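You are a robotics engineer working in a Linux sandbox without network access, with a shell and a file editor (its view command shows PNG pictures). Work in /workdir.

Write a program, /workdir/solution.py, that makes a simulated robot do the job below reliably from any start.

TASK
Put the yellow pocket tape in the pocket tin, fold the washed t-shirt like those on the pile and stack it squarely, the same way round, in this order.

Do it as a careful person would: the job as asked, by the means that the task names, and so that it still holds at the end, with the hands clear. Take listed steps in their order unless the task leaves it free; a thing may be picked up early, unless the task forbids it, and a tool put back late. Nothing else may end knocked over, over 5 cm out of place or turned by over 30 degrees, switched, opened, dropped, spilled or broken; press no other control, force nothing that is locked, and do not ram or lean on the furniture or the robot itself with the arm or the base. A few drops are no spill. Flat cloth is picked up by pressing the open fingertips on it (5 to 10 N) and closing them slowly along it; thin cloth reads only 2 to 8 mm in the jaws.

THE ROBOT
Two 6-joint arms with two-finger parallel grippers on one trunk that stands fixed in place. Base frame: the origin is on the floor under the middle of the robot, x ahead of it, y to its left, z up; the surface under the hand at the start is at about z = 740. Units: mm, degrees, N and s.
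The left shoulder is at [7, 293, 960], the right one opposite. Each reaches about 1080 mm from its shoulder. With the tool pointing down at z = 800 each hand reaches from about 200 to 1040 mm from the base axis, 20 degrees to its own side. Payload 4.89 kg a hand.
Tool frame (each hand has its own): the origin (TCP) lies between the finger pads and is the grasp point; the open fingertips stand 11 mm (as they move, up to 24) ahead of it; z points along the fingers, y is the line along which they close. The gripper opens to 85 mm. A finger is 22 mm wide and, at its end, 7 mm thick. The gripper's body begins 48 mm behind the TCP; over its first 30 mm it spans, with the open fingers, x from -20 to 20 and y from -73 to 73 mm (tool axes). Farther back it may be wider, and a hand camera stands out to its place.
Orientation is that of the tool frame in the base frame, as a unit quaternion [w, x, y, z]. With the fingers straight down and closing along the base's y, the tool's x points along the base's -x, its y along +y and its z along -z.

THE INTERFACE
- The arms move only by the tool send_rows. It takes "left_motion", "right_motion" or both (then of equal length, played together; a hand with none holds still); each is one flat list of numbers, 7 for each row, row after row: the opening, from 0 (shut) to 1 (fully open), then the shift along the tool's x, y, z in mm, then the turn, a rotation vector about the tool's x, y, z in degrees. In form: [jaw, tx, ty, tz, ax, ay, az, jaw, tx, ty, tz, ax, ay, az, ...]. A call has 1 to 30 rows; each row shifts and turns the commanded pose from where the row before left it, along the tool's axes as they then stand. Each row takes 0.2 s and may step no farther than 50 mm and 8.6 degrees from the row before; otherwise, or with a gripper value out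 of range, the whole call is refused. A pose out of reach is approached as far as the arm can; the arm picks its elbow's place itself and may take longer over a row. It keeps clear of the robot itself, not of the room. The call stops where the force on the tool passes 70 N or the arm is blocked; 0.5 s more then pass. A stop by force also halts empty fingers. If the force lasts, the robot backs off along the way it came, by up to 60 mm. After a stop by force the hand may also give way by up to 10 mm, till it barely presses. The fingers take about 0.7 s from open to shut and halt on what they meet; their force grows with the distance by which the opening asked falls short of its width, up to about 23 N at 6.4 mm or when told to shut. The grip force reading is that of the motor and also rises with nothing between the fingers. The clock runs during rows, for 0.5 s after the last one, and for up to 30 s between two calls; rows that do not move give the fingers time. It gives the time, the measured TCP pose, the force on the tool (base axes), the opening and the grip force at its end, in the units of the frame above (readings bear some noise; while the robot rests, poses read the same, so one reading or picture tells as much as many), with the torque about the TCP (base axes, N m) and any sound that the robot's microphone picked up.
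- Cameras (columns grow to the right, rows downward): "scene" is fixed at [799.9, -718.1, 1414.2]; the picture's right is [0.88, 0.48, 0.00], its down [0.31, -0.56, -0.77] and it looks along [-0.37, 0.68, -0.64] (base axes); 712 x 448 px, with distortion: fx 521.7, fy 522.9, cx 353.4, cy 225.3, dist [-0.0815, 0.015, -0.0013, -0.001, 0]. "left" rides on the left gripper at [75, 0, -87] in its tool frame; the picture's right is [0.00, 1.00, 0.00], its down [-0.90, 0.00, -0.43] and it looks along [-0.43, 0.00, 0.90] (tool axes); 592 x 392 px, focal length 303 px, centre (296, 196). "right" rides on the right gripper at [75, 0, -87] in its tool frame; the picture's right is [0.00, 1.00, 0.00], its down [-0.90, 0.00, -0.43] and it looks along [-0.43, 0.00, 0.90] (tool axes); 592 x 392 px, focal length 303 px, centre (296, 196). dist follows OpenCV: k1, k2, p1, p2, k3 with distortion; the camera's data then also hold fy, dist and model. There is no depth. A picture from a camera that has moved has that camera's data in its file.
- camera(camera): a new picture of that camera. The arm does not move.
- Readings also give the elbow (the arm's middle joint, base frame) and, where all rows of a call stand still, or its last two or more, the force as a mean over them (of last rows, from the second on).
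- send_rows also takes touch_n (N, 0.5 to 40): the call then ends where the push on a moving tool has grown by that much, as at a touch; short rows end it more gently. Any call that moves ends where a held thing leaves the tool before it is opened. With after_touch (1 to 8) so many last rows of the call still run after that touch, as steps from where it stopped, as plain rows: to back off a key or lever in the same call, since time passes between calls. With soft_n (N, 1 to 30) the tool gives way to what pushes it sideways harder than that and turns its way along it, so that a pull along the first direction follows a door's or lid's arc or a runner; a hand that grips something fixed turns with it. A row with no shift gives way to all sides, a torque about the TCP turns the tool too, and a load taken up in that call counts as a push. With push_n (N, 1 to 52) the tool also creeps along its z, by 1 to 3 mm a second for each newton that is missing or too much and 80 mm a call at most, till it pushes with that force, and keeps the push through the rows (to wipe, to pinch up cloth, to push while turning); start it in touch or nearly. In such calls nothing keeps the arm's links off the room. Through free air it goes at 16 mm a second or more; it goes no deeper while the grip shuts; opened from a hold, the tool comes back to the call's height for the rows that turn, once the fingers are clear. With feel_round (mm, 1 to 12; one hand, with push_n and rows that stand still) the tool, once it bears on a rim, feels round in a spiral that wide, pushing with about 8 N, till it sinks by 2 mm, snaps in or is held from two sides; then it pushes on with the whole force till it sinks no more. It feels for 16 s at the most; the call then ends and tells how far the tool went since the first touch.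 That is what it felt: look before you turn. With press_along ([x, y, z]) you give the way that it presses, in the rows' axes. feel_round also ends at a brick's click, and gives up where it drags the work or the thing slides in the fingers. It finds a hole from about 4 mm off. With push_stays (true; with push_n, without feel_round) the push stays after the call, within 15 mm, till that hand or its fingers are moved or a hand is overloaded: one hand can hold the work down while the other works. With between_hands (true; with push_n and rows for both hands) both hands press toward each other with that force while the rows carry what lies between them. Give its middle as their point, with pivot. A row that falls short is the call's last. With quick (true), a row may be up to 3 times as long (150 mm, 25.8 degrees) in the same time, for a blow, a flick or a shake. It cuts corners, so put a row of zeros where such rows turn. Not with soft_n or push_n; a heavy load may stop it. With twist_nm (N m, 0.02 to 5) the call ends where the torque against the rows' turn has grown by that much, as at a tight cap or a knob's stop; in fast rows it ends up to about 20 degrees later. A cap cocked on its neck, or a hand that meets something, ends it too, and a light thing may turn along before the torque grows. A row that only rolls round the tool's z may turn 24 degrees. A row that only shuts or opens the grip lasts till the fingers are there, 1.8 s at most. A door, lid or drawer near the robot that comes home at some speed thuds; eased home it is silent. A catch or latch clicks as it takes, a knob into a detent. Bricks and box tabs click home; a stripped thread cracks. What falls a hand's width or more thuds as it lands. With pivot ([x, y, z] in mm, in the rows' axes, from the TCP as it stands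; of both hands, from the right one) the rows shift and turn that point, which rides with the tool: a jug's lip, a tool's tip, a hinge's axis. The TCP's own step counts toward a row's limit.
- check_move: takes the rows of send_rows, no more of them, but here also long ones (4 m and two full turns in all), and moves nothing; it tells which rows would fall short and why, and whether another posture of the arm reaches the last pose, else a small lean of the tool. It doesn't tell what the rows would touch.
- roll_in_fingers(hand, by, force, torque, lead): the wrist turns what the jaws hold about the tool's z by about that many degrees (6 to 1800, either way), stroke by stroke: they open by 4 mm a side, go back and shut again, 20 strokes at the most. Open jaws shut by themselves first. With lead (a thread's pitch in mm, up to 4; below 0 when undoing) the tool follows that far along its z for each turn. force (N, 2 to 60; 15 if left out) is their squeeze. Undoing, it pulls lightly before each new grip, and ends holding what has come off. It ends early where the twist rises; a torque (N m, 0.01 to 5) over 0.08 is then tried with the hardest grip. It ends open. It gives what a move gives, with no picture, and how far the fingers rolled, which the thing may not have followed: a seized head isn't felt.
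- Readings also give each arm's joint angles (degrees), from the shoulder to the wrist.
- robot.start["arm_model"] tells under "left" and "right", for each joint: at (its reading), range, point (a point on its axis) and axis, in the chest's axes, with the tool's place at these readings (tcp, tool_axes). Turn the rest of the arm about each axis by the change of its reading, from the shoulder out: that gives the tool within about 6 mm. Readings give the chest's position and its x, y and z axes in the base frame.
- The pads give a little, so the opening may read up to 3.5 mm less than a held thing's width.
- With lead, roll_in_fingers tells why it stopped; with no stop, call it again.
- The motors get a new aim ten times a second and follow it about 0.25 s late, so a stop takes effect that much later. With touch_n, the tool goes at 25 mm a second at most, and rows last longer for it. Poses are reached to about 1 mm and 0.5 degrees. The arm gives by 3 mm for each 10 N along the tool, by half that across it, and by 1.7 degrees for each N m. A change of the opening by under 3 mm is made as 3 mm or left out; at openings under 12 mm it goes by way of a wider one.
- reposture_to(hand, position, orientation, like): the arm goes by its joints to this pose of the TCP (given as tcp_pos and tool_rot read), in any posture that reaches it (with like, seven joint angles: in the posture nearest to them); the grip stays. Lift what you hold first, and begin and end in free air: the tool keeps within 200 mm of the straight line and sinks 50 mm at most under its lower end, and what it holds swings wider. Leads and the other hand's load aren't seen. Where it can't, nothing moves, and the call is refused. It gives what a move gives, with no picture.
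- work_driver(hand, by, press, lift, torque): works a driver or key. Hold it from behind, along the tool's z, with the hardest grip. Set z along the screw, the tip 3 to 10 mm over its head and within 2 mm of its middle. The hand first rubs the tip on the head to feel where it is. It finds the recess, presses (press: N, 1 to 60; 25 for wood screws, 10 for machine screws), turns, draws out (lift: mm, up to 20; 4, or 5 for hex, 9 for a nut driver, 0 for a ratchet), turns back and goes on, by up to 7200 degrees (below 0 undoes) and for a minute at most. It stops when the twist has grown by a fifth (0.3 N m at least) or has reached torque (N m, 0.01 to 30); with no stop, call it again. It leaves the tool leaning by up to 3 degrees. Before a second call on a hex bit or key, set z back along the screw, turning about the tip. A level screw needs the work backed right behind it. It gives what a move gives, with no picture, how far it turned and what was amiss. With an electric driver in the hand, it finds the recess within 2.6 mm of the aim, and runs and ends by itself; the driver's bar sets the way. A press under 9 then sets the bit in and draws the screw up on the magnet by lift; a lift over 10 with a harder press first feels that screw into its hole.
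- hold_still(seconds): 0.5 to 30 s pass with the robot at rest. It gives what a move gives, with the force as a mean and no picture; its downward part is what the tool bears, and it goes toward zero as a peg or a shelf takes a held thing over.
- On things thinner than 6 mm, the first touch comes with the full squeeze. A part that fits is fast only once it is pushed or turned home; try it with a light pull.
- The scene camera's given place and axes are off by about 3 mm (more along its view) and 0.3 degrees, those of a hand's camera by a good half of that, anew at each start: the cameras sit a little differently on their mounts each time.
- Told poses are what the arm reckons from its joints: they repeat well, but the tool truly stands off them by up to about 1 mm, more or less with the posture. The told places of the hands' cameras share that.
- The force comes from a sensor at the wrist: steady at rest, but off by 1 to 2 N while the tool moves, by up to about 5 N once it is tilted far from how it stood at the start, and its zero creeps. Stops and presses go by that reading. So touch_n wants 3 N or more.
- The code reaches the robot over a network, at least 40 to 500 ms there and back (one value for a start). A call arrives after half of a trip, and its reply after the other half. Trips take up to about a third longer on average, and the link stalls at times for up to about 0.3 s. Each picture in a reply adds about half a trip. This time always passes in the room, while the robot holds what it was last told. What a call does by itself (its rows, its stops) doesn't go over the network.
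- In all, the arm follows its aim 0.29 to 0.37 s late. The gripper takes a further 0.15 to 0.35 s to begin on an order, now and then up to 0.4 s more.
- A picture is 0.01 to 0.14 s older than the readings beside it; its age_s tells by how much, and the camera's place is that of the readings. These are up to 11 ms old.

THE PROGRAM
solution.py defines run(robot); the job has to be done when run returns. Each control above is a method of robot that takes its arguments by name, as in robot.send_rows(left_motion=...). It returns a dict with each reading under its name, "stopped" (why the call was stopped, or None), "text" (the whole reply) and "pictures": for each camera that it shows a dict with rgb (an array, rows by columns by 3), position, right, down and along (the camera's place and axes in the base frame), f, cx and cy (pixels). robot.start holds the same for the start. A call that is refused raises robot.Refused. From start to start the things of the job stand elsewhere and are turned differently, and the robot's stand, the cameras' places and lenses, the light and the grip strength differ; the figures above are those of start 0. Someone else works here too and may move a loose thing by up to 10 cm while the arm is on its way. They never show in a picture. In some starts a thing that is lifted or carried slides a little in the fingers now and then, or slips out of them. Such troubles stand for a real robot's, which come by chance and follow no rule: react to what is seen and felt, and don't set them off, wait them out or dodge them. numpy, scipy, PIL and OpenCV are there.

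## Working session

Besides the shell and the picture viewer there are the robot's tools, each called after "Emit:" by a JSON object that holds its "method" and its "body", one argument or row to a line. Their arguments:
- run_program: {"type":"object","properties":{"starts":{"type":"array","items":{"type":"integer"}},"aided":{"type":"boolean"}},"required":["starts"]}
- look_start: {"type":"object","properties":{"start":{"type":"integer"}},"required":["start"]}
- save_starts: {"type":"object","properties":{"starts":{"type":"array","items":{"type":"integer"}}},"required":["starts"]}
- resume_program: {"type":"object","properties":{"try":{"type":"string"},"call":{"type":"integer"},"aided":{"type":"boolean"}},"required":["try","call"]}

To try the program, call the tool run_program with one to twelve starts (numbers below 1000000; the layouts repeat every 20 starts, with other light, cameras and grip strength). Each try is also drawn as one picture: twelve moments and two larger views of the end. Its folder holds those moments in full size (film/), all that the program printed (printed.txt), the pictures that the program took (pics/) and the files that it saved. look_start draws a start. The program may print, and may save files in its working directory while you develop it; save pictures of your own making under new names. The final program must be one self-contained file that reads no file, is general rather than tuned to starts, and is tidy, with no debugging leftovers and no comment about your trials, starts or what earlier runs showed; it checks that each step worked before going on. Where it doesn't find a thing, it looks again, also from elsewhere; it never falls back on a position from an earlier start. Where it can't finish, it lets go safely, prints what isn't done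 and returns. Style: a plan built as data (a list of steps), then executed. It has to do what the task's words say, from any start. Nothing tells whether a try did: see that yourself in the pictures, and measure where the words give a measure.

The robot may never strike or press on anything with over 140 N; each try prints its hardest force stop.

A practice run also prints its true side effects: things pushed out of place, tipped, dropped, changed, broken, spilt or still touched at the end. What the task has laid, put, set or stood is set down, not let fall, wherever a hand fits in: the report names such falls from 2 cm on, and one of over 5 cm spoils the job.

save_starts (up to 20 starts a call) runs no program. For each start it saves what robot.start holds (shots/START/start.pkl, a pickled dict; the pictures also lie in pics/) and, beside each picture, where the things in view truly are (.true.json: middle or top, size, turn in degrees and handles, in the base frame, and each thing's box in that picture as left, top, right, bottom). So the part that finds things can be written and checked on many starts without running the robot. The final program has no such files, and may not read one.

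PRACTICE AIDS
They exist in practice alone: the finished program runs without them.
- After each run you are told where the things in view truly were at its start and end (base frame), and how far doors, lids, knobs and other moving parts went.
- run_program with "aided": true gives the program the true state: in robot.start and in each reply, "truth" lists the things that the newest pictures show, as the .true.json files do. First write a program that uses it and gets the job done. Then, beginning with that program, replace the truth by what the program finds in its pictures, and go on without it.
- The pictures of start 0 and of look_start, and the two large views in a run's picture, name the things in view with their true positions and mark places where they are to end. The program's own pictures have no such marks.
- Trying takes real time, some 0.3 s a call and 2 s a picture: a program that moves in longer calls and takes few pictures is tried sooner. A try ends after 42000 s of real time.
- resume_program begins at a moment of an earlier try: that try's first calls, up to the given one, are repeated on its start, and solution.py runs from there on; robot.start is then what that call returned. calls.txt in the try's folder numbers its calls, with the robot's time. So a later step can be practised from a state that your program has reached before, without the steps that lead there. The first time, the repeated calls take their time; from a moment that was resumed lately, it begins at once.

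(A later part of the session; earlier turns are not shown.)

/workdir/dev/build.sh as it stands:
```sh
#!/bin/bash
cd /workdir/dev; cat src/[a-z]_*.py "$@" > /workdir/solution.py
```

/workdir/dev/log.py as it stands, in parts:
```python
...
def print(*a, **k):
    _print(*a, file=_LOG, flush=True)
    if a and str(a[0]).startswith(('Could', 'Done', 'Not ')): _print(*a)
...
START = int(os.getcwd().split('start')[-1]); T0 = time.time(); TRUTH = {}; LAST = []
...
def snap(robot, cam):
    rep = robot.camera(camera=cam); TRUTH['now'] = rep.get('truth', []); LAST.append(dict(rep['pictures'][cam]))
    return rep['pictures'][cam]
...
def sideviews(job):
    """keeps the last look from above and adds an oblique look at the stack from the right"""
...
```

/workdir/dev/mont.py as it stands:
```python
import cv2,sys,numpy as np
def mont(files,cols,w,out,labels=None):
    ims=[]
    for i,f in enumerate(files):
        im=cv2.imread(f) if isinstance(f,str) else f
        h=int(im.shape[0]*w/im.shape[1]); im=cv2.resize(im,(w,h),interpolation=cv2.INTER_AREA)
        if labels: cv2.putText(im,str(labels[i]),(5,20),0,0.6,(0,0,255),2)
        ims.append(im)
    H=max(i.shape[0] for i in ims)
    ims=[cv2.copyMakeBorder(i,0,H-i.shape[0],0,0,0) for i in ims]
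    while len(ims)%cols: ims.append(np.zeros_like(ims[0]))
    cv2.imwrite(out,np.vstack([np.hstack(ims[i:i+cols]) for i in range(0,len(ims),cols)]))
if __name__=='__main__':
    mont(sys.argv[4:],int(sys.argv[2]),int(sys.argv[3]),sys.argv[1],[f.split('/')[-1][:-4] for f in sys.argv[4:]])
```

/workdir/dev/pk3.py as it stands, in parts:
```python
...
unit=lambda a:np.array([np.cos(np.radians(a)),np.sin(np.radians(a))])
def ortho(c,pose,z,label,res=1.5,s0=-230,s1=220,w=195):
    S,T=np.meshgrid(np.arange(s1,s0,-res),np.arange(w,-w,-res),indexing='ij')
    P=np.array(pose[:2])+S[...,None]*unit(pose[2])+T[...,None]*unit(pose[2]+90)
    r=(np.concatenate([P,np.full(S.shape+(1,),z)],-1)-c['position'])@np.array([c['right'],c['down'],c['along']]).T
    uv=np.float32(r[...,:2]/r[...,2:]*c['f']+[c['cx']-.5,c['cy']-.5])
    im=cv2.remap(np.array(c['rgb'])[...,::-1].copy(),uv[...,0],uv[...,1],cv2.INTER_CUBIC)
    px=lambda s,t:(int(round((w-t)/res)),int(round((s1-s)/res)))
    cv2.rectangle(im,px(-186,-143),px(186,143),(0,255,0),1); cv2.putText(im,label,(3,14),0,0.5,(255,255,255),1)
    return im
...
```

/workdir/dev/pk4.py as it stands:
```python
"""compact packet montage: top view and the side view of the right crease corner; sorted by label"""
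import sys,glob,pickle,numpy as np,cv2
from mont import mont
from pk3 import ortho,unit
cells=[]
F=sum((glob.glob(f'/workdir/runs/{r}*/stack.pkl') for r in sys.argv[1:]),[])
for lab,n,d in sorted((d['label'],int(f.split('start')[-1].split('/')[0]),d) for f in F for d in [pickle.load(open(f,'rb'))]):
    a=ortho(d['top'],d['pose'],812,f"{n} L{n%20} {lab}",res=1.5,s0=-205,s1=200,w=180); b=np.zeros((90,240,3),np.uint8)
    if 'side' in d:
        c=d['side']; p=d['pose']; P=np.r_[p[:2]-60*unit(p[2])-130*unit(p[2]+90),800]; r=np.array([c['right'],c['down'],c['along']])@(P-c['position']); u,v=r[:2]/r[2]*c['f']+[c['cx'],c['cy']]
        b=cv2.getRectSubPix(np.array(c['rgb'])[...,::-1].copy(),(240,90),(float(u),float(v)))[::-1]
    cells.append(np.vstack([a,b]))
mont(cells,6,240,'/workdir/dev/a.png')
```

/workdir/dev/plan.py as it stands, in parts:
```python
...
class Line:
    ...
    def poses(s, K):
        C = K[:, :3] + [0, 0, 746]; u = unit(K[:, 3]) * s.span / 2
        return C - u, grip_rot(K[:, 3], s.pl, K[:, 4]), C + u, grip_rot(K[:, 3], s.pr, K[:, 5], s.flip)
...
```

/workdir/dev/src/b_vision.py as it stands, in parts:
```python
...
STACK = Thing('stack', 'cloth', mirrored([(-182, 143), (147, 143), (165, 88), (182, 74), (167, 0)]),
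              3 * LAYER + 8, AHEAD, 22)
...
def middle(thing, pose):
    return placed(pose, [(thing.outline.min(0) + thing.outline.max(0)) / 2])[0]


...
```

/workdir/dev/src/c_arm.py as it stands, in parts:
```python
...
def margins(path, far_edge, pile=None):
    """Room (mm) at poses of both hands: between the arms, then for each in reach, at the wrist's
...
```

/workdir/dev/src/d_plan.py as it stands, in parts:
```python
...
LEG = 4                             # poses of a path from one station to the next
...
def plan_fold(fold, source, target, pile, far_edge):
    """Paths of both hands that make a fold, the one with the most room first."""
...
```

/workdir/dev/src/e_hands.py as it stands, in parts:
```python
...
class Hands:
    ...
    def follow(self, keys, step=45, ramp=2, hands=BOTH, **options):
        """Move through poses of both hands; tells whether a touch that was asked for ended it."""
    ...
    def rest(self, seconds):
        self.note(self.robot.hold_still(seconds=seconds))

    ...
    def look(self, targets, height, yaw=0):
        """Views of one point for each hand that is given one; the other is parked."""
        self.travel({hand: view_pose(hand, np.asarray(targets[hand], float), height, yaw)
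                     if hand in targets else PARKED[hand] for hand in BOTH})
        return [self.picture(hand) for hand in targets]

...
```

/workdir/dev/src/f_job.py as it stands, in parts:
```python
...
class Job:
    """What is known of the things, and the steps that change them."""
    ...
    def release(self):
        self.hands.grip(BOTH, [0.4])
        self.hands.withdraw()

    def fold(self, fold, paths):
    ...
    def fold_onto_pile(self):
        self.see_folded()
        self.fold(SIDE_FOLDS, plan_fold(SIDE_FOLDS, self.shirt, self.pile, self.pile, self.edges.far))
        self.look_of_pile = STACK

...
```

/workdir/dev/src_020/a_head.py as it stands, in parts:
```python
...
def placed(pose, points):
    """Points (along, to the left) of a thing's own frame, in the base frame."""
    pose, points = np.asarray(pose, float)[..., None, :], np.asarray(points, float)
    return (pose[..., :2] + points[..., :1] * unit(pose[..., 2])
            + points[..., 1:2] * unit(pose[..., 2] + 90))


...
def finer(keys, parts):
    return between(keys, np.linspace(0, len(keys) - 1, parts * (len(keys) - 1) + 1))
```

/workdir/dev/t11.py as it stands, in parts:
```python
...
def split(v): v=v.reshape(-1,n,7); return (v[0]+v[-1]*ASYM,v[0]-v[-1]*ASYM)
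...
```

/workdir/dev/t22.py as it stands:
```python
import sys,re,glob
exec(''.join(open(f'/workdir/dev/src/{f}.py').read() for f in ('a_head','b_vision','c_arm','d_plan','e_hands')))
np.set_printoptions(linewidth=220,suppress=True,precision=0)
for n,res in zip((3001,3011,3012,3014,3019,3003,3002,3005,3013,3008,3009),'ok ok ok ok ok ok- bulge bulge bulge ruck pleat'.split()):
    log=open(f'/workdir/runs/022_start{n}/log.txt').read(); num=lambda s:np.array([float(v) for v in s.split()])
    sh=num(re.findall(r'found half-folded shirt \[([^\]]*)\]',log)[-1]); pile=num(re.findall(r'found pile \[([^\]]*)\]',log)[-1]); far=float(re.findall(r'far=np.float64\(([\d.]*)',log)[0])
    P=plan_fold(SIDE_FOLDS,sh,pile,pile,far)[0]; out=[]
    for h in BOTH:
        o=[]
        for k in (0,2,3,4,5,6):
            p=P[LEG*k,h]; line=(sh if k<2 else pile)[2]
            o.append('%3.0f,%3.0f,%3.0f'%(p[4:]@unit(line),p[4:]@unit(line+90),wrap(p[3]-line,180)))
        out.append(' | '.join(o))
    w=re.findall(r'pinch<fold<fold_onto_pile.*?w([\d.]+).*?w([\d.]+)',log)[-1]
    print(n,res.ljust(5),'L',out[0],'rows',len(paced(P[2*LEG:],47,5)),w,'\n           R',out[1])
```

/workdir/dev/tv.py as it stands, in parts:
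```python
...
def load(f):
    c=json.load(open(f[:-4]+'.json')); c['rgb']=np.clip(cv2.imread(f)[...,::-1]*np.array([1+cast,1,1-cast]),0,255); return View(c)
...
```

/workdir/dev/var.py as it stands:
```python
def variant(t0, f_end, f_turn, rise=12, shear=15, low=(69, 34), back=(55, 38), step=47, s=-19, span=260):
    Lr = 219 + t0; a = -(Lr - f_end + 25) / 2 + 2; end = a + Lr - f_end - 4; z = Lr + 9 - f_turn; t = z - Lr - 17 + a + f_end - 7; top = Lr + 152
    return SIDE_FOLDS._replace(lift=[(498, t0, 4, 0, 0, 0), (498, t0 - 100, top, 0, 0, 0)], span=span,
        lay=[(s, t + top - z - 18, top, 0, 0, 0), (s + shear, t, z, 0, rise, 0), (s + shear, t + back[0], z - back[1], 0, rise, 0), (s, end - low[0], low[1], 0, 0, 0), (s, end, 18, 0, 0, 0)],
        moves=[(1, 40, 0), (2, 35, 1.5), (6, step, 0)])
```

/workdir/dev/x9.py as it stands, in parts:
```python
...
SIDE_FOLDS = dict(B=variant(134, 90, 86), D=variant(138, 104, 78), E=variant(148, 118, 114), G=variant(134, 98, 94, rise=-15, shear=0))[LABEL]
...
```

View /workdir/dev/a.png

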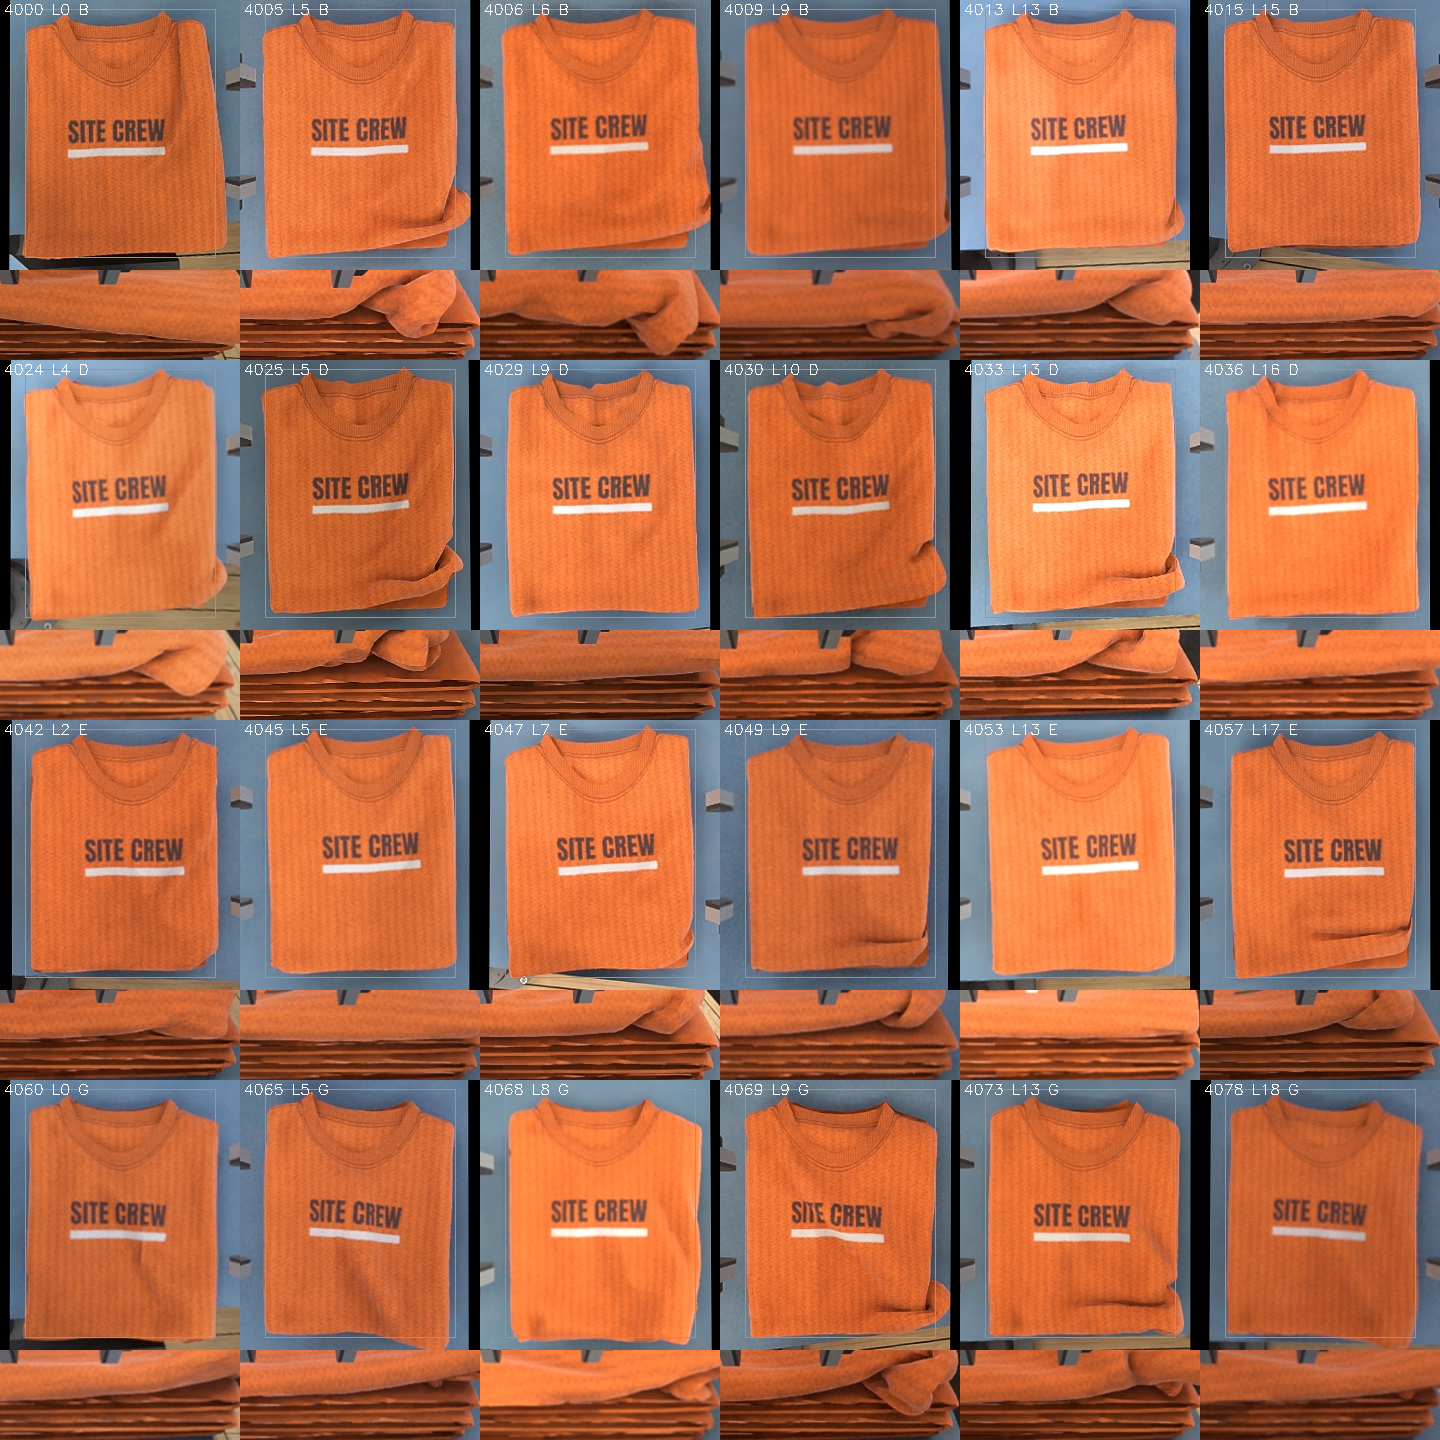

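```bash
cd /workdir/dev; cat x6.py | cut -c1-260; OMP_NUM_THREADS=1 python t22.py
```

```text
def option_c(sf=330, t=137, r=137, inset=35):
    dL, dR = 150 - t + 9, 148 - r
    first = Fold(430, [(sf, 0, 2, -90, 0), (sf, 0, 405, -90, 0)], [(695, 0, 380, -90, 10), (sf + 25, 0, 35, -90, 10), (sf + 5, 0, 12, -90, 10)], [(1, 35, 0), (2, 35, 1.5), (4, 25, 0)])
    a, b = sf + inset, 633
    mid = (a + b) / 2; m = mid - 700 + 181
    second = Fold(b - a, [(mid, t, 4, 0, 0), (mid, t - 100, 530 - dL, 0, 0)],
        [(m, n, z, 0, 0) for n, z in ((48 + 2 * dR, 530 - dL), (-204 + dR, 272 - dL - dR), (-144 + dR, 265 - dL - dR), (111 - dL, 24), (136 - dL, 18))], [(1, 40, 0), (2, 35, 1.5), (4, 25, 0), (6, 25, 0)])
    area = mirrored([(sf - 3, 249), (395, 296), (530, 381), (660, 249), (700, 78)])
    thing = Thing('half-folded shirt', 'cloth', mirrored([(sf + 2, 249), (412, 249), (395, 296), (530, 381), (650, 249), (670, 143), (700, 78), (681, 0)]), 6, range(-180, 180, 3), 28)
    return first, second, thing, area, np.arange(-120, 121, 8)
DEV_PICS = 1
V = (START // 20 - 50) % 12
KW = {0: dict(r=125), 7: dict(inset=18), 8: dict(inset=75), 10: dict(r=149)}.get(V, {})
FIRST_FOLD, SECOND_FOLD, MIDWAY, MIDWAY_AREA, MIDWAY_HEADINGS = option_c(**KW)
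OFF = np.zeros((7, 2, 3))
if V == 1: OFF[3:5, LEFT, 2] = 30
if V == 2: OFF[3:5, LEFT, 2] = -30
if V == 3: OFF[2:5, LEFT, 1] = 35
if V == 4: OFF[2:5, LEFT, 1] = -35
if V == 5: OFF[3:5, :, 0] = -32
if V == 6: OFF[3:5, :, 0] = 45
if V == 9: SECOND_FOLD = SECOND_FOLD._replace(moves=[(1, 40, 0), (2, 35, 1.5), (6, 48, 0)])
if V == 11: OFF[3, :, 1:] = 45, 35; OFF[4, :, 1:] = 40, 5; OFF[5, :, 1:] = -60, 10
print('VARIANT', V, KW)
def wide(job):
    global PINCH_OPENING, PINCH_FORCE
    PINCH_OPENING, PINCH_FORCE = .7, 8
def check(job):
    middle = placed(job.strip, [(515, 0)])[0]
    views = job.hands.look({RIGHT: middle}, 560, job.strip[2]) + job.hands.look({RIGHT: middle}, 560, job.strip[2] + 90)
    pose = refine(views, MIDWAY, job.strip); print('   HALF planned', job.strip, 'seen', pose); cloth()
    if pose is not None: job.strip = pose
def onto(job):
    paths = plan_fold(job.strip, job.pile, SECOND_FOLD, job.floor, job.edges.far)
    off = OFF.copy(); off[..., :2] = placed((0, 0, job.pile[2]), OFF.reshape(-1, 3)).reshape(7, 2, 2)
    for p in paths: p[..., :3] += finer(off, 4)
    job.fold(paths, SECOND_FOLD); job.look_of_pile = STACK
def fix(job):
    h = job.hands; c = job.pile
    def at(a, l, z, yaw=0): return np.r_[placed(c, [(a, l)])[0], z, c[2] + yaw, 0, 0]
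    kind = V % 4; print('FIX', kind)
    if kind == 0:      # press
        h.jaws[RIGHT] = 0.15; h.travel({RIGHT: at(-158, -120, 880, -90)}); h.move(RIGHT, at(-158, -120, 808, -90), step=8); h.move(RIGHT, at(-158, -120, 880, -90), step=15)
    if kind == 1:      # tuck from the side
        h.jaws[RIGHT] = 0.3; h.travel({RIGHT: at(-150, -215, 880, -90)}); h.move(RIGHT, at(-150, -215, 802, -90), step=20); h.move(RIGHT, at(-150, -148, 802, -90), step=10); h.move(RIGHT, at(-150, -200, 802, -90), at(-150, -200, 880, -90), step=20)
    if kind == 2:      # stroke toward the near end
        h.jaws[RIGHT] = 0.3; h.travel({RIGHT: at(-90, -110, 880)}); h.move(RIGHT, at(-90, -110, 816), step=10); h.move(RIGHT, at(-200, -110, 816), step=10); h.move(RIGHT, at(-200, -110, 880), step=20)
    if kind == 3:      # pinch the corner and lift it a little
        h.jaws[RIGHT] = 0.5; h.travel({RIGHT: at(-150, -115, 880, 0)}); h.move(RIGHT, at(-150, -115, 812, 0), step=10)
        h.grip([RIGHT], [.5] * 3 + [.375, .25, .125, 0, 0], push_n=5)
        h.move(RIGHT, at(-165, -120, 860), at(-172, -122, 830), step=10); h.grip([RIGHT], [.4]); h.move(RIGHT, at(-172, -122, 890), step=20)
PLAN[3] = ('check', check)
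PLAN[5] = ('onto', onto)
PLAN.insert(4, ('wide', wide))
PLAN[7:] = [('park', Job.finish), ('views', sideviews), ('fix', fix), ('views', sideviews)]
3001 ok    L  -0, -0, -0 |  12,-27, -0 |  11,-40, -0 |   9,-25, -0 |  -0, -1, -0 |  -1, -0, -0 rows 20 ('6.8', '8.4') 
           R   2,  0,  0 |   8, -3, -0 |   9, -5, -0 |   5, -3, -0 |   2, -0,  0 |   2, -0,  0
3011 ok    L   2, -0,  0 |  -3,-29,  0 |  10,-48,  0 |  12,-30,  0 |   3, -3,  0 |   3, -2,  0 rows 21 ('8.0', '8.0') 
           R  -3,  0,  0 |  10, -3, -0 |   3,  2, -0 |   2, -4, -0 |  -5,  3, -0 |  -4,  1,  0
3012 ok    L   4,  0,  2 |  10,-32,  3 |   3,-40,  0 |   0,-25,  0 |  -6, -7,  0 |  -1, -4,  0 rows 20 ('8.4', '6.9') 
           R   9,  0, -0 |  11, -7,  0 |  11,-13,  0 |   9, -2,  0 |   0, -1,  0 |   5, -1, -0
3014 ok    L   1,  0,  0 |   6,-28,  1 |  12,-46,  0 |   7,-29,  0 |   0, -4,  0 |   1, -1,  0 rows 20 ('6.8', '8.0') 
           R  -1,  0,  0 |   9, -1,  0 |   9,-19,  0 |   3, -8,  0 |  -2,  2, -0 |  -2,  1,  0
3019 ok    L   4,  0,  1 |  -8,-30,  2 |  -1,-52,  0 |  -1,-34,  0 | -12,-13,  0 | -10,-10,  0 rows 20 ('6.8', '6.5') 
           R  10,  0, -0 |  11,  5,  0 | -11,-18,  0 |  -6, -2,  0 |  -1,  7,  0 |  -2,  8, -0
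3003 ok-   L   4,  0, -0 |  12,-26, -0 |   7,-44, -0 |   5,-28, -0 |  -0, -4,  0 |   5,  0,  0 rows 20 ('8.8', '7.3') 
           R  19,  0,  0 |   9, -5,  0 |  14,-11,  0 |   6, -6, -0 |   6, -2, -0 |   9, -0, -0
3002 bulge L   0,  0, -0 |   2,-28, -0 |   6,-43, -0 |   5,-27, -0 |   1, -1, -0 |   0, -0, -0 rows 20 ('8.8', '8.0') 
           R   0,  0,  0 |   5, -3, -0 |   5, -3, -0 |   2, -1,  0 |  -0,  0,  0 |   0,  0,  0
3005 bulge L   1,  0,  0 |  13,-28,  0 |  17,-38,  0 |  14,-23,  0 |   1, -1,  0 |   1, -0,  0 rows 20 ('7.6', '8.4') 
           R   1,  0,  0 |   7, -2,  0 |   6, -2, -0 |   2, -1,  0 |   1, -0,  0 |   1,  0,  0
3013 bulge L   1, -0,  0 |   3,-31,  0 |  10,-45,  0 |  11,-27,  0 |   1, -1,  0 |   1, -0,  0 rows 20 ('7.9', '6.7') 
           R   0, -0,  0 |   4, -3,  0 |   1,  1,  0 |   1, -2,  0 |   0, -0,  0 |   0, -0,  0
3008 ruck  L   0, -0,  0 |  10,-30,  0 |   8,-51,  0 |  12,-31,  0 |   1, -1,  0 |   0, -0,  0 rows 21 ('7.6', '7.3') 
           R -17,  0,  0 |   9,  5,  0 |   5, -8,  0 |  -2, -4,  0 | -16, -0,  0 | -16, -0,  0
3009 pleat L   1,  0,  0 |   7,-31,  0 |  15,-43,  0 |  13,-27,  0 |   1, -1,  0 |   1, -0,  0 rows 20 ('5.6', '8.0') 
           R   0,  0,  0 |   5, -1,  0 |   5, -1, -0 |   2, -1,  0 |   1, -0,  0 |   0, -0,  0
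```

```bash
cd /workdir/dev; cat > t27.py <<'E'
import re,glob,numpy as np
res=dict(zip((3001,3011,3012,3014,3019,3003,3002,3005,3013,3008,3009),'0 0 0 0 0 0 1 1 1 2 3'.split()))
res.update(zip((4000,4005,4006,4009,4013,4015,4024,4025,4029,4030,4033,4036,4042,4045,4047,4049,4053,4057,4060,4065,4068,4069,4073,4078),'0 3 2 2 1 0 1 3 0 2 3 0 0 0 1 2 0 3 0 0 0 3 2 0'.split()))
num=lambda s:np.array([float(v) for v in s.split()]); R=[]
for n,r in res.items():
    log=open(glob.glob(f'/workdir/runs/02[256]_start{n}/log.txt')[0]).read()
    sh=num(re.findall(r'found half-folded shirt \[([^\]]*)\]',log)[-1]); pile=num(re.findall(r'found pile \[([^\]]*)\]',log)[-1])
    shift=re.findall(r'found half-folded shirt \[[^\]]*\] shift \[([^\]]*)\]',log)[0]
    w=re.findall(r'pinch<fold<fold_onto_pile.*?w([\d.]+).*?w([\d.]+)',log)[-1]
    np_=len(re.findall(r'grip<pinch<fold<fold_onto_pile',log))
    R.append((sh[2]-pile[2],f"{n} L{n%20:<2} {'.BDEG'[0 if n<4000 else 1+n//20%4]} fault {r} swing {sh[2]-pile[2]:5.0f} head {sh[2]:5.0f} pile {pile.round()} w {w} pinches {np_} shift {shift}"))
for _,l in sorted(R): print(l)
E
python t27.py
```

```text
3014 L14 . fault 0 swing  -111 head  -104 pile [ 454. -425.    6.] w ('6.8', '8.0') pinches 1 shift  6.2 -0.3 -0.3
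3008 L8  . fault 2 swing  -107 head  -104 pile [ 541. -419.    2.] w ('7.6', '7.3') pinches 1 shift  3.2 -8.1 -0. 
3011 L11 . fault 0 swing  -101 head   -88 pile [ 491. -398.   12.] w ('8.0', '8.0') pinches 1 shift -4.   5.2 -0.1
4042 L2  E fault 0 swing   -99 head   -97 pile [ 469. -424.    2.] w ('8.1', '6.4') pinches 1 shift -4.7 11.9 -1. 
3002 L2  . fault 1 swing   -98 head   -96 pile [ 464. -422.    1.] w ('8.8', '8.0') pinches 1 shift -1.2  5.  -0.4
4068 L8  G fault 0 swing   -97 head   -95 pile [ 536. -398.    2.] w ('8.4', '8.0') pinches 1 shift   0.1 -12.9   0.6
4006 L6  B fault 2 swing   -93 head   -96 pile [ 557. -434.   -3.] w ('7.1', '8.1') pinches 1 shift -7.  -0.6  0.3
4049 L9  E fault 2 swing   -90 head   -97 pile [ 571. -433.   -7.] w ('6.4', '8.3') pinches 1 shift -4.5  8.3 -0.9
4015 L15 B fault 0 swing   -89 head   -80 pile [ 458. -381.    9.] w ('6.0', '8.8') pinches 1 shift -5.9 -1.2 -0.5
4078 L18 G fault 0 swing   -89 head   -88 pile [ 525. -432.    1.] w ('7.1', '6.8') pinches 1 shift  1.7  1.7 -0.3
4009 L9  B fault 2 swing   -89 head   -96 pile [ 557. -436.   -7.] w ('7.6', '8.8') pinches 1 shift -2.   5.2 -0. 
4073 L13 G fault 2 swing   -87 head   -89 pile [ 514. -428.   -2.] w ('7.6', '7.6') pinches 1 shift  0.9  7.  -0.9
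4030 L10 D fault 2 swing   -87 head   -96 pile [ 604. -433.   -9.] w ('8.5', '8.1') pinches 1 shift  6.2 -1.3 -0.2
4053 L13 E fault 0 swing   -86 head   -88 pile [ 512. -424.   -2.] w ('8.8', '8.8') pinches 1 shift -3.7 -1.5  0.2
3013 L13 . fault 1 swing   -86 head   -88 pile [ 519. -425.   -2.] w ('7.9', '6.7') pinches 1 shift -5.7  2.7 -0.5
4033 L13 D fault 3 swing   -86 head   -89 pile [ 519. -447.   -3.] w ('7.1', '8.5') pinches 1 shift -3.9  8.6 -1.3
4013 L13 B fault 1 swing   -86 head   -88 pile [ 493. -423.   -2.] w ('7.1', '8.8') pinches 1 shift -5.9  2.1 -0.1
4047 L7  E fault 1 swing   -86 head   -79 pile [ 414. -424.    6.] w ('7.6', '8.8') pinches 1 shift 2.2 0.6 0.5
4045 L5  E fault 0 swing   -83 head   -96 pile [ 563. -435.  -13.] w ('8.5', '7.6') pinches 1 shift -4.6  6.  -0.4
4005 L5  B fault 3 swing   -82 head   -96 pile [ 564. -440.  -14.] w ('7.3', '6.3') pinches 1 shift -0.7  6.3  0. 
3009 L9  . fault 3 swing   -80 head   -88 pile [ 516. -446.   -8.] w ('5.6', '8.0') pinches 1 shift  5.1 -1.6 -0.1
4069 L9  G fault 3 swing   -80 head   -88 pile [ 517. -450.   -8.] w ('6.8', '6.8') pinches 1 shift  1.4 -0.9  0.2
4029 L9  D fault 0 swing   -80 head   -88 pile [ 552. -448.   -8.] w ('6.4', '7.3') pinches 1 shift -6.  -5.8  0.3
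4036 L16 D fault 0 swing   -76 head   -80 pile [ 556. -419.   -4.] w ('8.0', '8.4') pinches 1 shift  7.6  3.3 -0.3
4057 L17 E fault 3 swing   -76 head   -88 pile [ 586. -462.  -12.] w ('7.3', '8.1') pinches 1 shift 9.4 1.5 0.1
3005 L5  . fault 1 swing   -74 head   -88 pile [ 532. -444.  -13.] w ('7.6', '8.4') pinches 1 shift  4.7 -4.6  0.1
4065 L5  G fault 0 swing   -74 head   -88 pile [ 555. -447.  -13.] w ('8.4', '7.6') pinches 1 shift -7.5 -3.3  0.4
4025 L5  D fault 3 swing   -74 head   -88 pile [ 534. -470.  -14.] w ('8.2', '7.5') pinches 1 shift -3.4  0.6  0.3
3001 L1  . fault 0 swing   -64 head   -80 pile [ 472. -464.  -16.] w ('6.8', '8.4') pinches 1 shift  2.6 -5.2  0. 
3019 L19 . fault 0 swing   -15 head     8 pile [ 405. -409.   23.] w ('6.8', '6.5') pinches 1 shift  4.4  4.2 -0.5
3003 L3  . fault 0 swing     3 head    -8 pile [ 438. -464.  -10.] w ('8.8', '7.3') pinches 1 shift  7.2  2.6 -0.1
3012 L12 . fault 0 swing     4 head     8 pile [ 396. -421.    4.] w ('8.4', '6.9') pinches 1 shift  5.4 -2.2  0.3
4024 L4  D fault 1 swing    13 head    15 pile [ 412. -460.    2.] w ('8.4', '8.7') pinches 1 shift  6.9 -7.4  1.1
4000 L0  B fault 0 swing    26 head    23 pile [ 363. -473.   -3.] w ('7.7', '7.3') pinches 1 shift  9.3  6.4 -1.3
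4060 L0  G fault 0 swing    26 head    23 pile [ 373. -495.   -3.] w ('8.1', '8.3') pinches 1 shift -0.6  7.6 -0.8
```

```bash
cd /workdir/dev; cat >> t27.py <<'E'
print()
R=[]
for n,r in res.items():
    log=open(glob.glob(f'/workdir/runs/02[256]_start{n}/log.txt')[0]).read()
    pile=num(re.findall(r'found pile \[([^\]]*)\]',log)[-1]); sh=num(re.findall(r'found half-folded shirt \[([^\]]*)\]',log)[-1])
    L=[l for l in log.split('\n') if re.search(r'\) fold<fold_onto_pile',l)]; t=[float(l.split()[0]) for l in L]
    P=[[num(x) for x in re.findall(r'\| \[([^\]]*)\]',l)] for l in L]
    C=[l for l in log.split('\n') if re.search(r'\) fold<fold_across',l)]; Q=[[num(x) for x in re.findall(r'\| \[([^\]]*)\]',l)] for l in C]
    near=re.findall(r'near=np.float64\(([\d.]*)',log)[0]
    R.append((pile[0],f"{n} L{n%20:<2} f{r} px {pile[0]:.0f} near {near[:3]} half {sh[:2].round().astype(int)} dt {np.diff(t)[:2].round(1)} lift {P[0][0][[0,1,3,4,5]].astype(int)} hang {P[1][0][[0,1,3,4,5]].astype(int)} xlay R {Q[-2][1][[0,3,4,5]].astype(int)}"))
for _,l in sorted(R): print(re.sub(' +',' ',l))
E
python t27.py | tail -35
```

```text
4000 L0 f0 px 363 near 215 half [ 274 -454] dt [4.8 7.9] lift [ 601 -281 -132 22 -23] hang [ 217 -406 -178 -22 -36] xlay R [681 114 20 8]
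4060 L0 f0 px 373 near 220 half [ 259 -456] dt [4.6 8. ] lift [ 585 -281 -132 20 -23] hang [ 228 -418 -178 -19 -38] xlay R [673 -66 20 8]
3012 L12 f0 px 396 near 250 half [ 296 -216] dt [4.5 7.1] lift [ 659 -133 -169 48 -8] hang [ 240 -351 -173 12 -32] xlay R [668 98 21 3]
3019 L19 f0 px 405 near 255 half [ 315 -248] dt [4.5 6.8] lift [ 675 -166 -184 28 -12] hang [ 236 -394 -155 4 -31] xlay R [686 -82 21 3]
4024 L4 f1 px 412 near 300 half [ 307 -341] dt [4.9 7.9] lift [ 654 -210 -163 22 -19] hang [ 262 -388 -178 8 -31] xlay R [703 106 21 6]
4047 L7 f1 px 414 near 220 half [475 453] dt [5. 7.2] lift [589 100 -80 -1 0] hang [ 257 -349 8 6 -27] xlay R [327 10 4 -22]
3003 L3 f0 px 438 near 220 half [233 47] dt [4.6 6.8] lift [602 31 -8 -2 1] hang [ 307 -359 -10 7 -27] xlay R [545 -98 22 -3]
3014 L14 f0 px 454 near 305 half [718 442] dt [5.2 7.2] lift [ 661 78 -104 -2 -5] hang [ 298 -362 7 9 -27] xlay R [425 -14 -18 -13]
4015 L15 f0 px 458 near 250 half [490 542] dt [5.4 7. ] lift [586 187 -81 -10 -3] hang [ 302 -348 9 4 -28] xlay R [344 10 3 -22]
3002 L2 f1 px 464 near 250 half [649 462] dt [5. 7.2] lift [643 93 -96 -5 -3] hang [ 311 -343 1 3 -28] xlay R [393 -6 -5 -17]
4042 L2 f0 px 469 near 255 half [649 464] dt [5.4 8.1] lift [655 92 -97 -2 -6] hang [ 316 -334 1 5 -28] xlay R [387 -6 -6 -17]
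3001 L1 f0 px 472 near 220 half [472 437] dt [4.6 7.2] lift [567 79 -80 -8 2] hang [ 352 -347 -16 4 -29] xlay R [328 10 4 -22]
3011 L11 f0 px 491 near 350 half [608 499] dt [5.2 7.6] lift [655 132 -88 -6 -3] hang [ 329 -353 13 3 -29] xlay R [401 2 -3 -22]
4013 L13 f1 px 493 near 305 half [560 453] dt [5.5 8. ] lift [605 85 -88 -8 -1] hang [ 347 -358 -3 1 -32] xlay R [353 2 1 -22]
4053 L13 f0 px 512 near 300 half [551 451] dt [4.8 7.3] lift [616 84 -88 -6 -2] hang [ 364 -326 -2 2 -31] xlay R [352 2 1 -22]
4073 L13 f2 px 514 near 305 half [564 446] dt [4.8 7. ] lift [607 78 -89 -7 0] hang [ 370 -354 -2 1 -33] xlay R [352 2 0 -22]
3009 L9 f3 px 516 near 300 half [552 426] dt [4.9 7.7] lift [599 61 -88 -8 -2] hang [ 378 -345 -8 1 -32] xlay R [349 2 1 -22]
4069 L9 f3 px 517 near 300 half [551 430] dt [4.6 7.3] lift [604 63 -88 -10 -5] hang [ 378 -360 -8 5 -33] xlay R [348 2 1 -22]
3013 L13 f1 px 519 near 305 half [560 453] dt [4.6 7. ] lift [601 86 -89 -8 -1] hang [ 375 -340 -2 2 -31] xlay R [354 2 0 -22]
4033 L13 f3 px 519 near 305 half [566 451] dt [4.8 7.1] lift [607 83 -89 -7 -2] hang [ 374 -361 -4 6 -33] xlay R [355 2 0 -22]
4078 L18 f0 px 525 near 300 half [542 414] dt [4.8 7.5] lift [589 47 -89 -8 0] hang [ 376 -365 1 7 -33] xlay R [337 2 1 -22]
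3005 L5 f1 px 532 near 220 half [552 458] dt [4.7 7.1] lift [599 92 -88 -8 1] hang [ 406 -331 -13 6 -30] xlay R [354 2 1 -22]
4025 L5 f3 px 534 near 220 half [558 466] dt [4.9 7.5] lift [614 99 -88 -6 -3] hang [ 409 -360 -14 5 -36] xlay R [353 2 1 -22]
4068 L8 f0 px 536 near 300 half [753 782] dt [6.9 7.8] lift [753 410 -95 1 0] hang [ 384 -332 2 5 -29] xlay R [514 -6 -1 22]
3008 L8 f2 px 541 near 300 half [898 719] dt [6.9 7.9] lift [ 840 356 -104 15 -1] hang [ 391 -347 3 11 -29] xlay R [614 -14 4 30]
4029 L9 f0 px 552 near 300 half [546 437] dt [4.5 7. ] lift [600 69 -87 -4 -2] hang [ 414 -351 -8 6 -35] xlay R [352 2 0 -22]
4065 L5 f0 px 555 near 220 half [553 470] dt [4.4 6.9] lift [606 105 -87 -5 -2] hang [ 426 -344 -13 7 -34] xlay R [352 2 1 -22]
4036 L16 f0 px 556 near 300 half [524 481] dt [5.5 8. ] lift [625 125 -80 -5 -3] hang [ 415 -331 -4 10 -30] xlay R [370 10 4 -21]
4009 L9 f2 px 557 near 300 half [638 431] dt [5.1 7.9] lift [635 61 -96 -4 -5] hang [ 416 -358 -8 10 -33] xlay R [383 -6 -7 -18]
4006 L6 f2 px 557 near 250 half [633 420] dt [4.5 7.3] lift [633 50 -96 -5 -8] hang [ 410 -368 -3 7 -36] xlay R [382 -6 -7 -20]
4045 L5 f0 px 563 near 220 half [645 465] dt [5.3 7.9] lift [653 92 -96 0 -1] hang [ 438 -310 -13 13 -29] xlay R [386 -6 -8 -17]
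4005 L5 f3 px 564 near 215 half [652 461] dt [4.8 7.3] lift [649 89 -96 -4 -3] hang [ 433 -348 -14 7 -35] xlay R [394 -6 -6 -17]
4049 L9 f2 px 571 near 300 half [643 432] dt [4.5 7.3] lift [650 61 -97 -2 -8] hang [ 433 -321 -7 8 -33] xlay R [380 -6 -7 -18]
4057 L17 f3 px 586 near 300 half [555 406] dt [4.3 7.5] lift [618 38 -88 -5 -10] hang [ 461 -339 -13 13 -35] xlay R [349 2 0 -22]
4030 L10 f2 px 604 near 250 half [654 470] dt [4.5 7.1] lift [656 101 -96 -2 -2] hang [ 469 -333 -9 16 -32] xlay R [405 -6 -6 -15]
```

```bash
cd /workdir/dev; cat > r1.py <<'E'

import re, glob, ast
def lay_from_log():
    log = open(sorted(glob.glob(f'/workdir/runs/02[256]_start{START}/log.txt'))[0]).read(); num = lambda s: np.array([float(v) for v in s.split()])
    return (num(re.findall(r'found half-folded shirt \[([^\]]*)\]', log)[-1]), num(re.findall(r'found pile \[([^\]]*)\]', log)[-1]),
            float(re.findall(r'far=np.float64\(([\d.]*)', log)[0]))
def run(robot):
    global LABEL
    Q = [l for l in open('/workdir/dev/queue.txt').read().split('\n') if l.strip()]; open('/workdir/dev/queue.txt', 'w').write('\n'.join(Q[1:]))
    LABEL, expr = Q[0].split(' ', 1); V = eval(expr); print(LABEL, expr); fold = V['fold']; print(fold.lay)
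    job = Job(robot); h = job.hands; h.jaws = [0, 0]; sh, job.pile, h.far_edge = lay_from_log()
    paths = plan_fold(fold, sh, job.pile, job.pile, h.far_edge)
    path = [p for p in paths if np.abs(p[2 * LEG, :, 3] - h.poses[:, 3]).max() < 60][0]
    if 'off' in V:
        off = np.zeros((len(fold.lay) + 2, 2, 6))
        for (k, hand), v in V['off'].items(): off[k, hand] = v
        for a in (0, 4): off[..., a:a + 2] = placed((0, 0, job.pile[2]), off[..., a:a + 2].reshape(-1, 2)).reshape(-1, 2, 2)
        path = path + finer(off, LEG)
    print('margins', margins(path[2 * LEG:], h.far_edge, job.pile).min(0), '\n', path[2 * LEG::LEG, 0])
    if np.abs(path[2 * LEG] - h.poses).max() > 6: h.follow(path[2 * LEG:2 * LEG + 1], step=15, ramp=3); h.rest(1.0)
    shots = []; reached = 2
    for station, step, seconds in fold.moves[2:]:
        h.follow(path[int(LEG * reached) + 1:int(LEG * station) + 1], step=step, ramp=V.get('ramp', 5)); reached = station
        if seconds: h.rest(seconds)
        if V.get('film'): shots.append(snap(robot, 'scene'))
    if shots: pickle.dump((job.pile, shots), open('shots.pkl', 'wb'))
    job.release(); job.look_of_pile = STACK
    h.follow(path[path[:, :, 2].min(1) > fold.floor + 130][-1:])
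    h.look({RIGHT: middle(STACK, job.pile)}, 540, job.pile[2] + 90); sideviews(job); print('Done', LABEL)
E
head -5 var.py > var0.py; cat var0.py | tail -2; ./build.sh log.py var0.py r1.py
cat > queue.txt <<'E'
film dict(fold=SIDE_FOLDS._replace(moves=[0,0]+[(k,25,0) for k in (2.5,2.75,3,3.5,4,4.25,4.5,4.75,5,6)]),film=1,ramp=2)
base dict(fold=SIDE_FOLDS)
E
for n in 3009 4025 4057 4033 4005 4069 4030; do grep hold_still ../runs/02[256]_start$n/calls.txt | tail -1; done
```

```text
        lay=[(s, t + top - z - 18, top, 0, 0, 0), (s + shear, t, z, 0, rise, 0), (s + shear, t + back[0], z - back[1], 0, rise, 0), (s, end - low[0], low[1], 0, 0, 0), (s, end, 18, 0, 0, 0)],
        moves=[(1, 40, 0), (2, 35, 1.5), (6, step, 0)])
67 173.8 s hold_still
67 162.4 s hold_still
67 159.9 s hold_still
67 156.4 s hold_still
67 159.4 s hold_still
67 158.6 s hold_still
67 171.3 s hold_still
```

Emit:
{"method": "resume_program", "body": {
  "try": "022_start3009",
  "call": 67
}}

```text
start 3009: the program ran to its end; ended at 212 s after 27 calls; force stops 0; side effects: wj crew pile was pushed out of place; picture: runs/027_start3009/film.png
truly, at the start (base frame, mm): yellow pocket tape middle [428.0, 325.0, 753.0], turned -164.0 degrees; pocket tin top [513.0, 186.0, 743.0], turned -107.0 degrees; washed orange crew t-shirt middle [705.0, -140.0, 742.0], its own corners (two of the hem, then the upper outer ends) [[338.0, 109.0, 742.0], [338.0, -389.0, 742.0], [887.0, -502.0, 741.0], [887.0, 222.0, 741.0]], the middle of its top edge [1018.0, -140.0, 742.0], 100% lying open; pocket tin middle [513.0, 186.0, 754.0], turned -17.0 degrees
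truly, at the end (base frame, mm): yellow pocket tape middle [511.0, 187.0, 757.0], turned -107.0 degrees; pocket tin top [513.0, 186.0, 743.0], turned -107.0 degrees; washed orange crew t-shirt middle [501.0, -447.0, 810.0], its own corners (two of the hem, then the upper outer ends) [[650.0, -436.0, 800.0], [642.0, -482.0, 800.0], [555.0, -396.0, 800.0], [554.0, -508.0, 808.0]], the middle of its top edge [682.0, -468.0, 801.0], 28% lying open; folded orange crew t-shirt middle [519.0, -444.0, 789.0], turned -98.0 degrees; folded orange crew t-shirt middle [528.0, -459.0, 769.0], turned -97.0 degrees; folded orange crew t-shirt middle [533.0, -456.0, 749.0], turned -99.0 degrees; pocket tin middle [513.0, 186.0, 754.0], turned -17.0 degrees
Done film
```

```bash
ls /workdir/runs | tail -2
```

```text
026_start4068
027_start3009
```

```bash
cd /workdir/dev; cat queue.txt; ls ../runs | tail -2; cut -c1-200 ../runs/027_start3009/log.txt
cat > t28.py <<'E'
import sys,glob,pickle,numpy as np,cv2
from mont import mont
from pk3 import unit
def proj(c,P):
    r=np.array([c['right'],c['down'],c['along']])@(P-np.array(c['position'])); return r[:2]/r[2]*c['f']+[c['cx'],c['cy']]
p,S=pickle.load(open(glob.glob(f'/workdir/runs/{sys.argv[1]}*/shots.pkl')[0],'rb')); cells=[]
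for i,c in enumerate(S):
    u,v=proj(c,np.r_[p[:2]-80*unit(p[2])-40*unit(p[2]+90),890])
    im=cv2.getRectSubPix(np.array(c['rgb'])[...,::-1].copy(),(200,190),(float(u),float(v))); im=cv2.resize(im,None,fx=1.75,fy=1.75,interpolation=cv2.INTER_CUBIC)
    cv2.putText(im,str(i),(3,14),0,.5,(255,255,255)); cells.append(im)
mont(cells,4,cells[0].shape[1],'/workdir/dev/b.png')
E
python t28.py 027
```

```text
base dict(fold=SIDE_FOLDS)026_start4068
027_start3009
film dict(fold=SIDE_FOLDS._replace(moves=[0,0]+[(k,25,0) for k in (2.5,2.75,3,3.5,4,4.25,4.5,4.75,5,6)]),film=1,ramp=2)
[(-19, 80, 503, 0, 0, 0), (-4, -145, 260, 0, 12, 0), (-4, -90, 222, 0, 12, 0), (-19, 40, 34, 0, 0, 0), (-19, 109, 18, 0, 0, 0)]
margins [ 25.   25.  338.2 679.6 272.  190.8  35.   75.5 444.5 483.4 251.7 412.1  35. ] 
 [[ 379.6 -345.6 1303.    -8.1    2.4  -32. ]
 [ 362.7 -570.5 1054.    -8.1    8.9  -45.1]
 [ 370.5 -516.  1016.    -8.1    9.4  -28.5]
 [ 373.9 -385.2  834.    -8.1    1.1   -0.9]
 [ 383.6 -316.9  818.    -8.1    0.8   -0.1]]
177.4 (1842) run<<module><_run_code<_run_module_as_main | [ 371 -458 1179   -8    6  -39] F[2 2 2] w5.2 | [ 629 -495 1185   -8    5   -2] F[-1  0  0] w7.6 
179.8 (1918) run<<module><_run_code<_run_module_as_main | [ 367 -514 1117   -7    7  -41] F[1 3 2] w5.2 | [ 624 -551 1125   -8    5   -2] F[-2 -1  0] w7.6 
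182.2 (1998) run<<module><_run_code<_run_module_as_main | [ 363 -571 1054   -8    9  -45] F[1 3 2] w5.2 | [ 620 -607 1066   -8    4   -2] F[-1  0  0] w7.6 
184.1 (2055) run<<module><_run_code<_run_module_as_main | [ 367 -543 1036   -8    9  -37] F[2 2 2] w5.2 | [ 624 -580 1048   -8    4   -1] F[-1 -1 -1] w7.6 
186.1 (2111) run<<module><_run_code<_run_module_as_main | [ 370 -516 1016   -8    9  -28] F[1 1 1] w5.2 | [ 627 -552 1027   -8    2   -1] F[-2  0  0] w7.6 
188.2 (2181) run<<module><_run_code<_run_module_as_main | [ 372 -484  970   -8    7  -22] F[1 1 1] w4.8 | [ 629 -521  980   -8    2   -1] F[-2  0  0] w7.6 
190.5 (2256) run<<module><_run_code<_run_module_as_main | [ 372 -450  924   -8    5  -15] F[1 1 1] w4.8 | [ 629 -487  932   -8    2   -1] F[-1 -1  0] w7.6 
192.6 (2327) run<<module><_run_code<_run_module_as_main | [ 373 -418  879   -8    3   -8] F[1 1 1] w4.8 | [ 631 -455  883   -8    1    0] F[-1  0  1] w7.2 
194.8 (2410) run<<module><_run_code<_run_module_as_main | [ 375 -385  834   -8    1   -1] F[1 0 2] w4.8 | [ 631 -422  834   -8    1    0] F[-1  0  1] w7.2 
196.9 (2497) run<<module><_run_code<_run_module_as_main | [ 383 -317  818   -8    1    0] F[ 0 -1  1] w4.8 | [ 641 -354  818   -8    0    0] F[-1 -1  0] w7.6 
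199.1 (2568) grip<release<run<<module><_run_code<_run_modu | [ 383 -317  817   -8    1    0] F[0 0 1] w34.0 | [ 642 -354  818   -8    0    0] F[ 0 -2  0] w34.4 
200.8 (2618) withdraw<release<run<<module><_run_code<_run_ | [ 383 -317  878   -8    1    0] F[0 0 0] w34.0 | [ 641 -354  878   -8    0    0] F[-1  0  0] w34.4 
203.1 (2641) run<<module><_run_code<_run_module_as_main | [ 370 -484  970   -8    7  -22] F[0 2 1] w34.0 | [ 628 -520  979   -8    2    0] F[0 0 0] w34.4 
208.0 (2650) travel<look<run<<module><_run_code<_run_modul | [ 450  330 1000    0    0    0] F[0 0 0] w34.0 | [ 523 -396 1155   82   -1  -12] F[-1 -1  0] w34.4 
211.5 (2659) travel<sideviews<run<<module><_run_code<_run_ | [ 451  330 1000    0    0    0] F[0 0 0] w34.0 | [ 484 -665  921   82    3   20] F[0 0 0] w34.4 
Done film
```

View /workdir/dev/b.png

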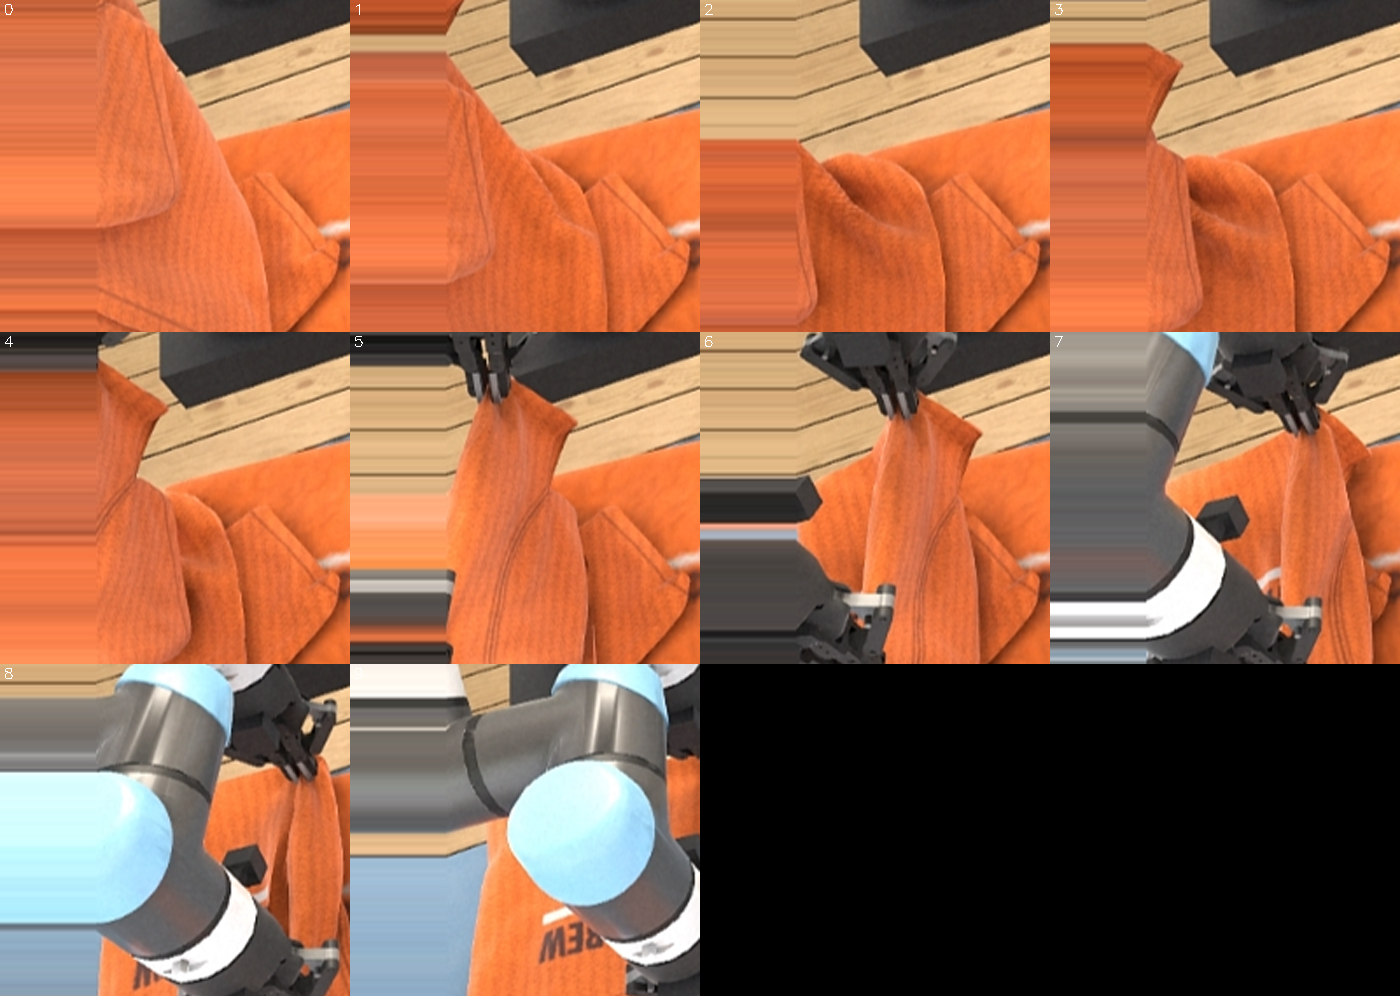

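```bash
cd /workdir/dev; OMP_NUM_THREADS=1 python pk4.py 027; python - <<'E'
import pickle,glob,numpy as np,cv2
p,S=pickle.load(open('/workdir/runs/027_start3009/shots.pkl','rb'))
cells=[cv2.resize(np.array(S[i]['rgb'])[90:400,:150,::-1],None,fx=2,fy=2,interpolation=cv2.INTER_CUBIC) for i in (0,1,2,4)]
a=cv2.imread('a.png')[:360,:240]; a=np.vstack([a,np.zeros((260,240,3),np.uint8)])
cv2.imwrite('b.png',np.hstack(cells+[a]))
E
```

```text
(no output)
```

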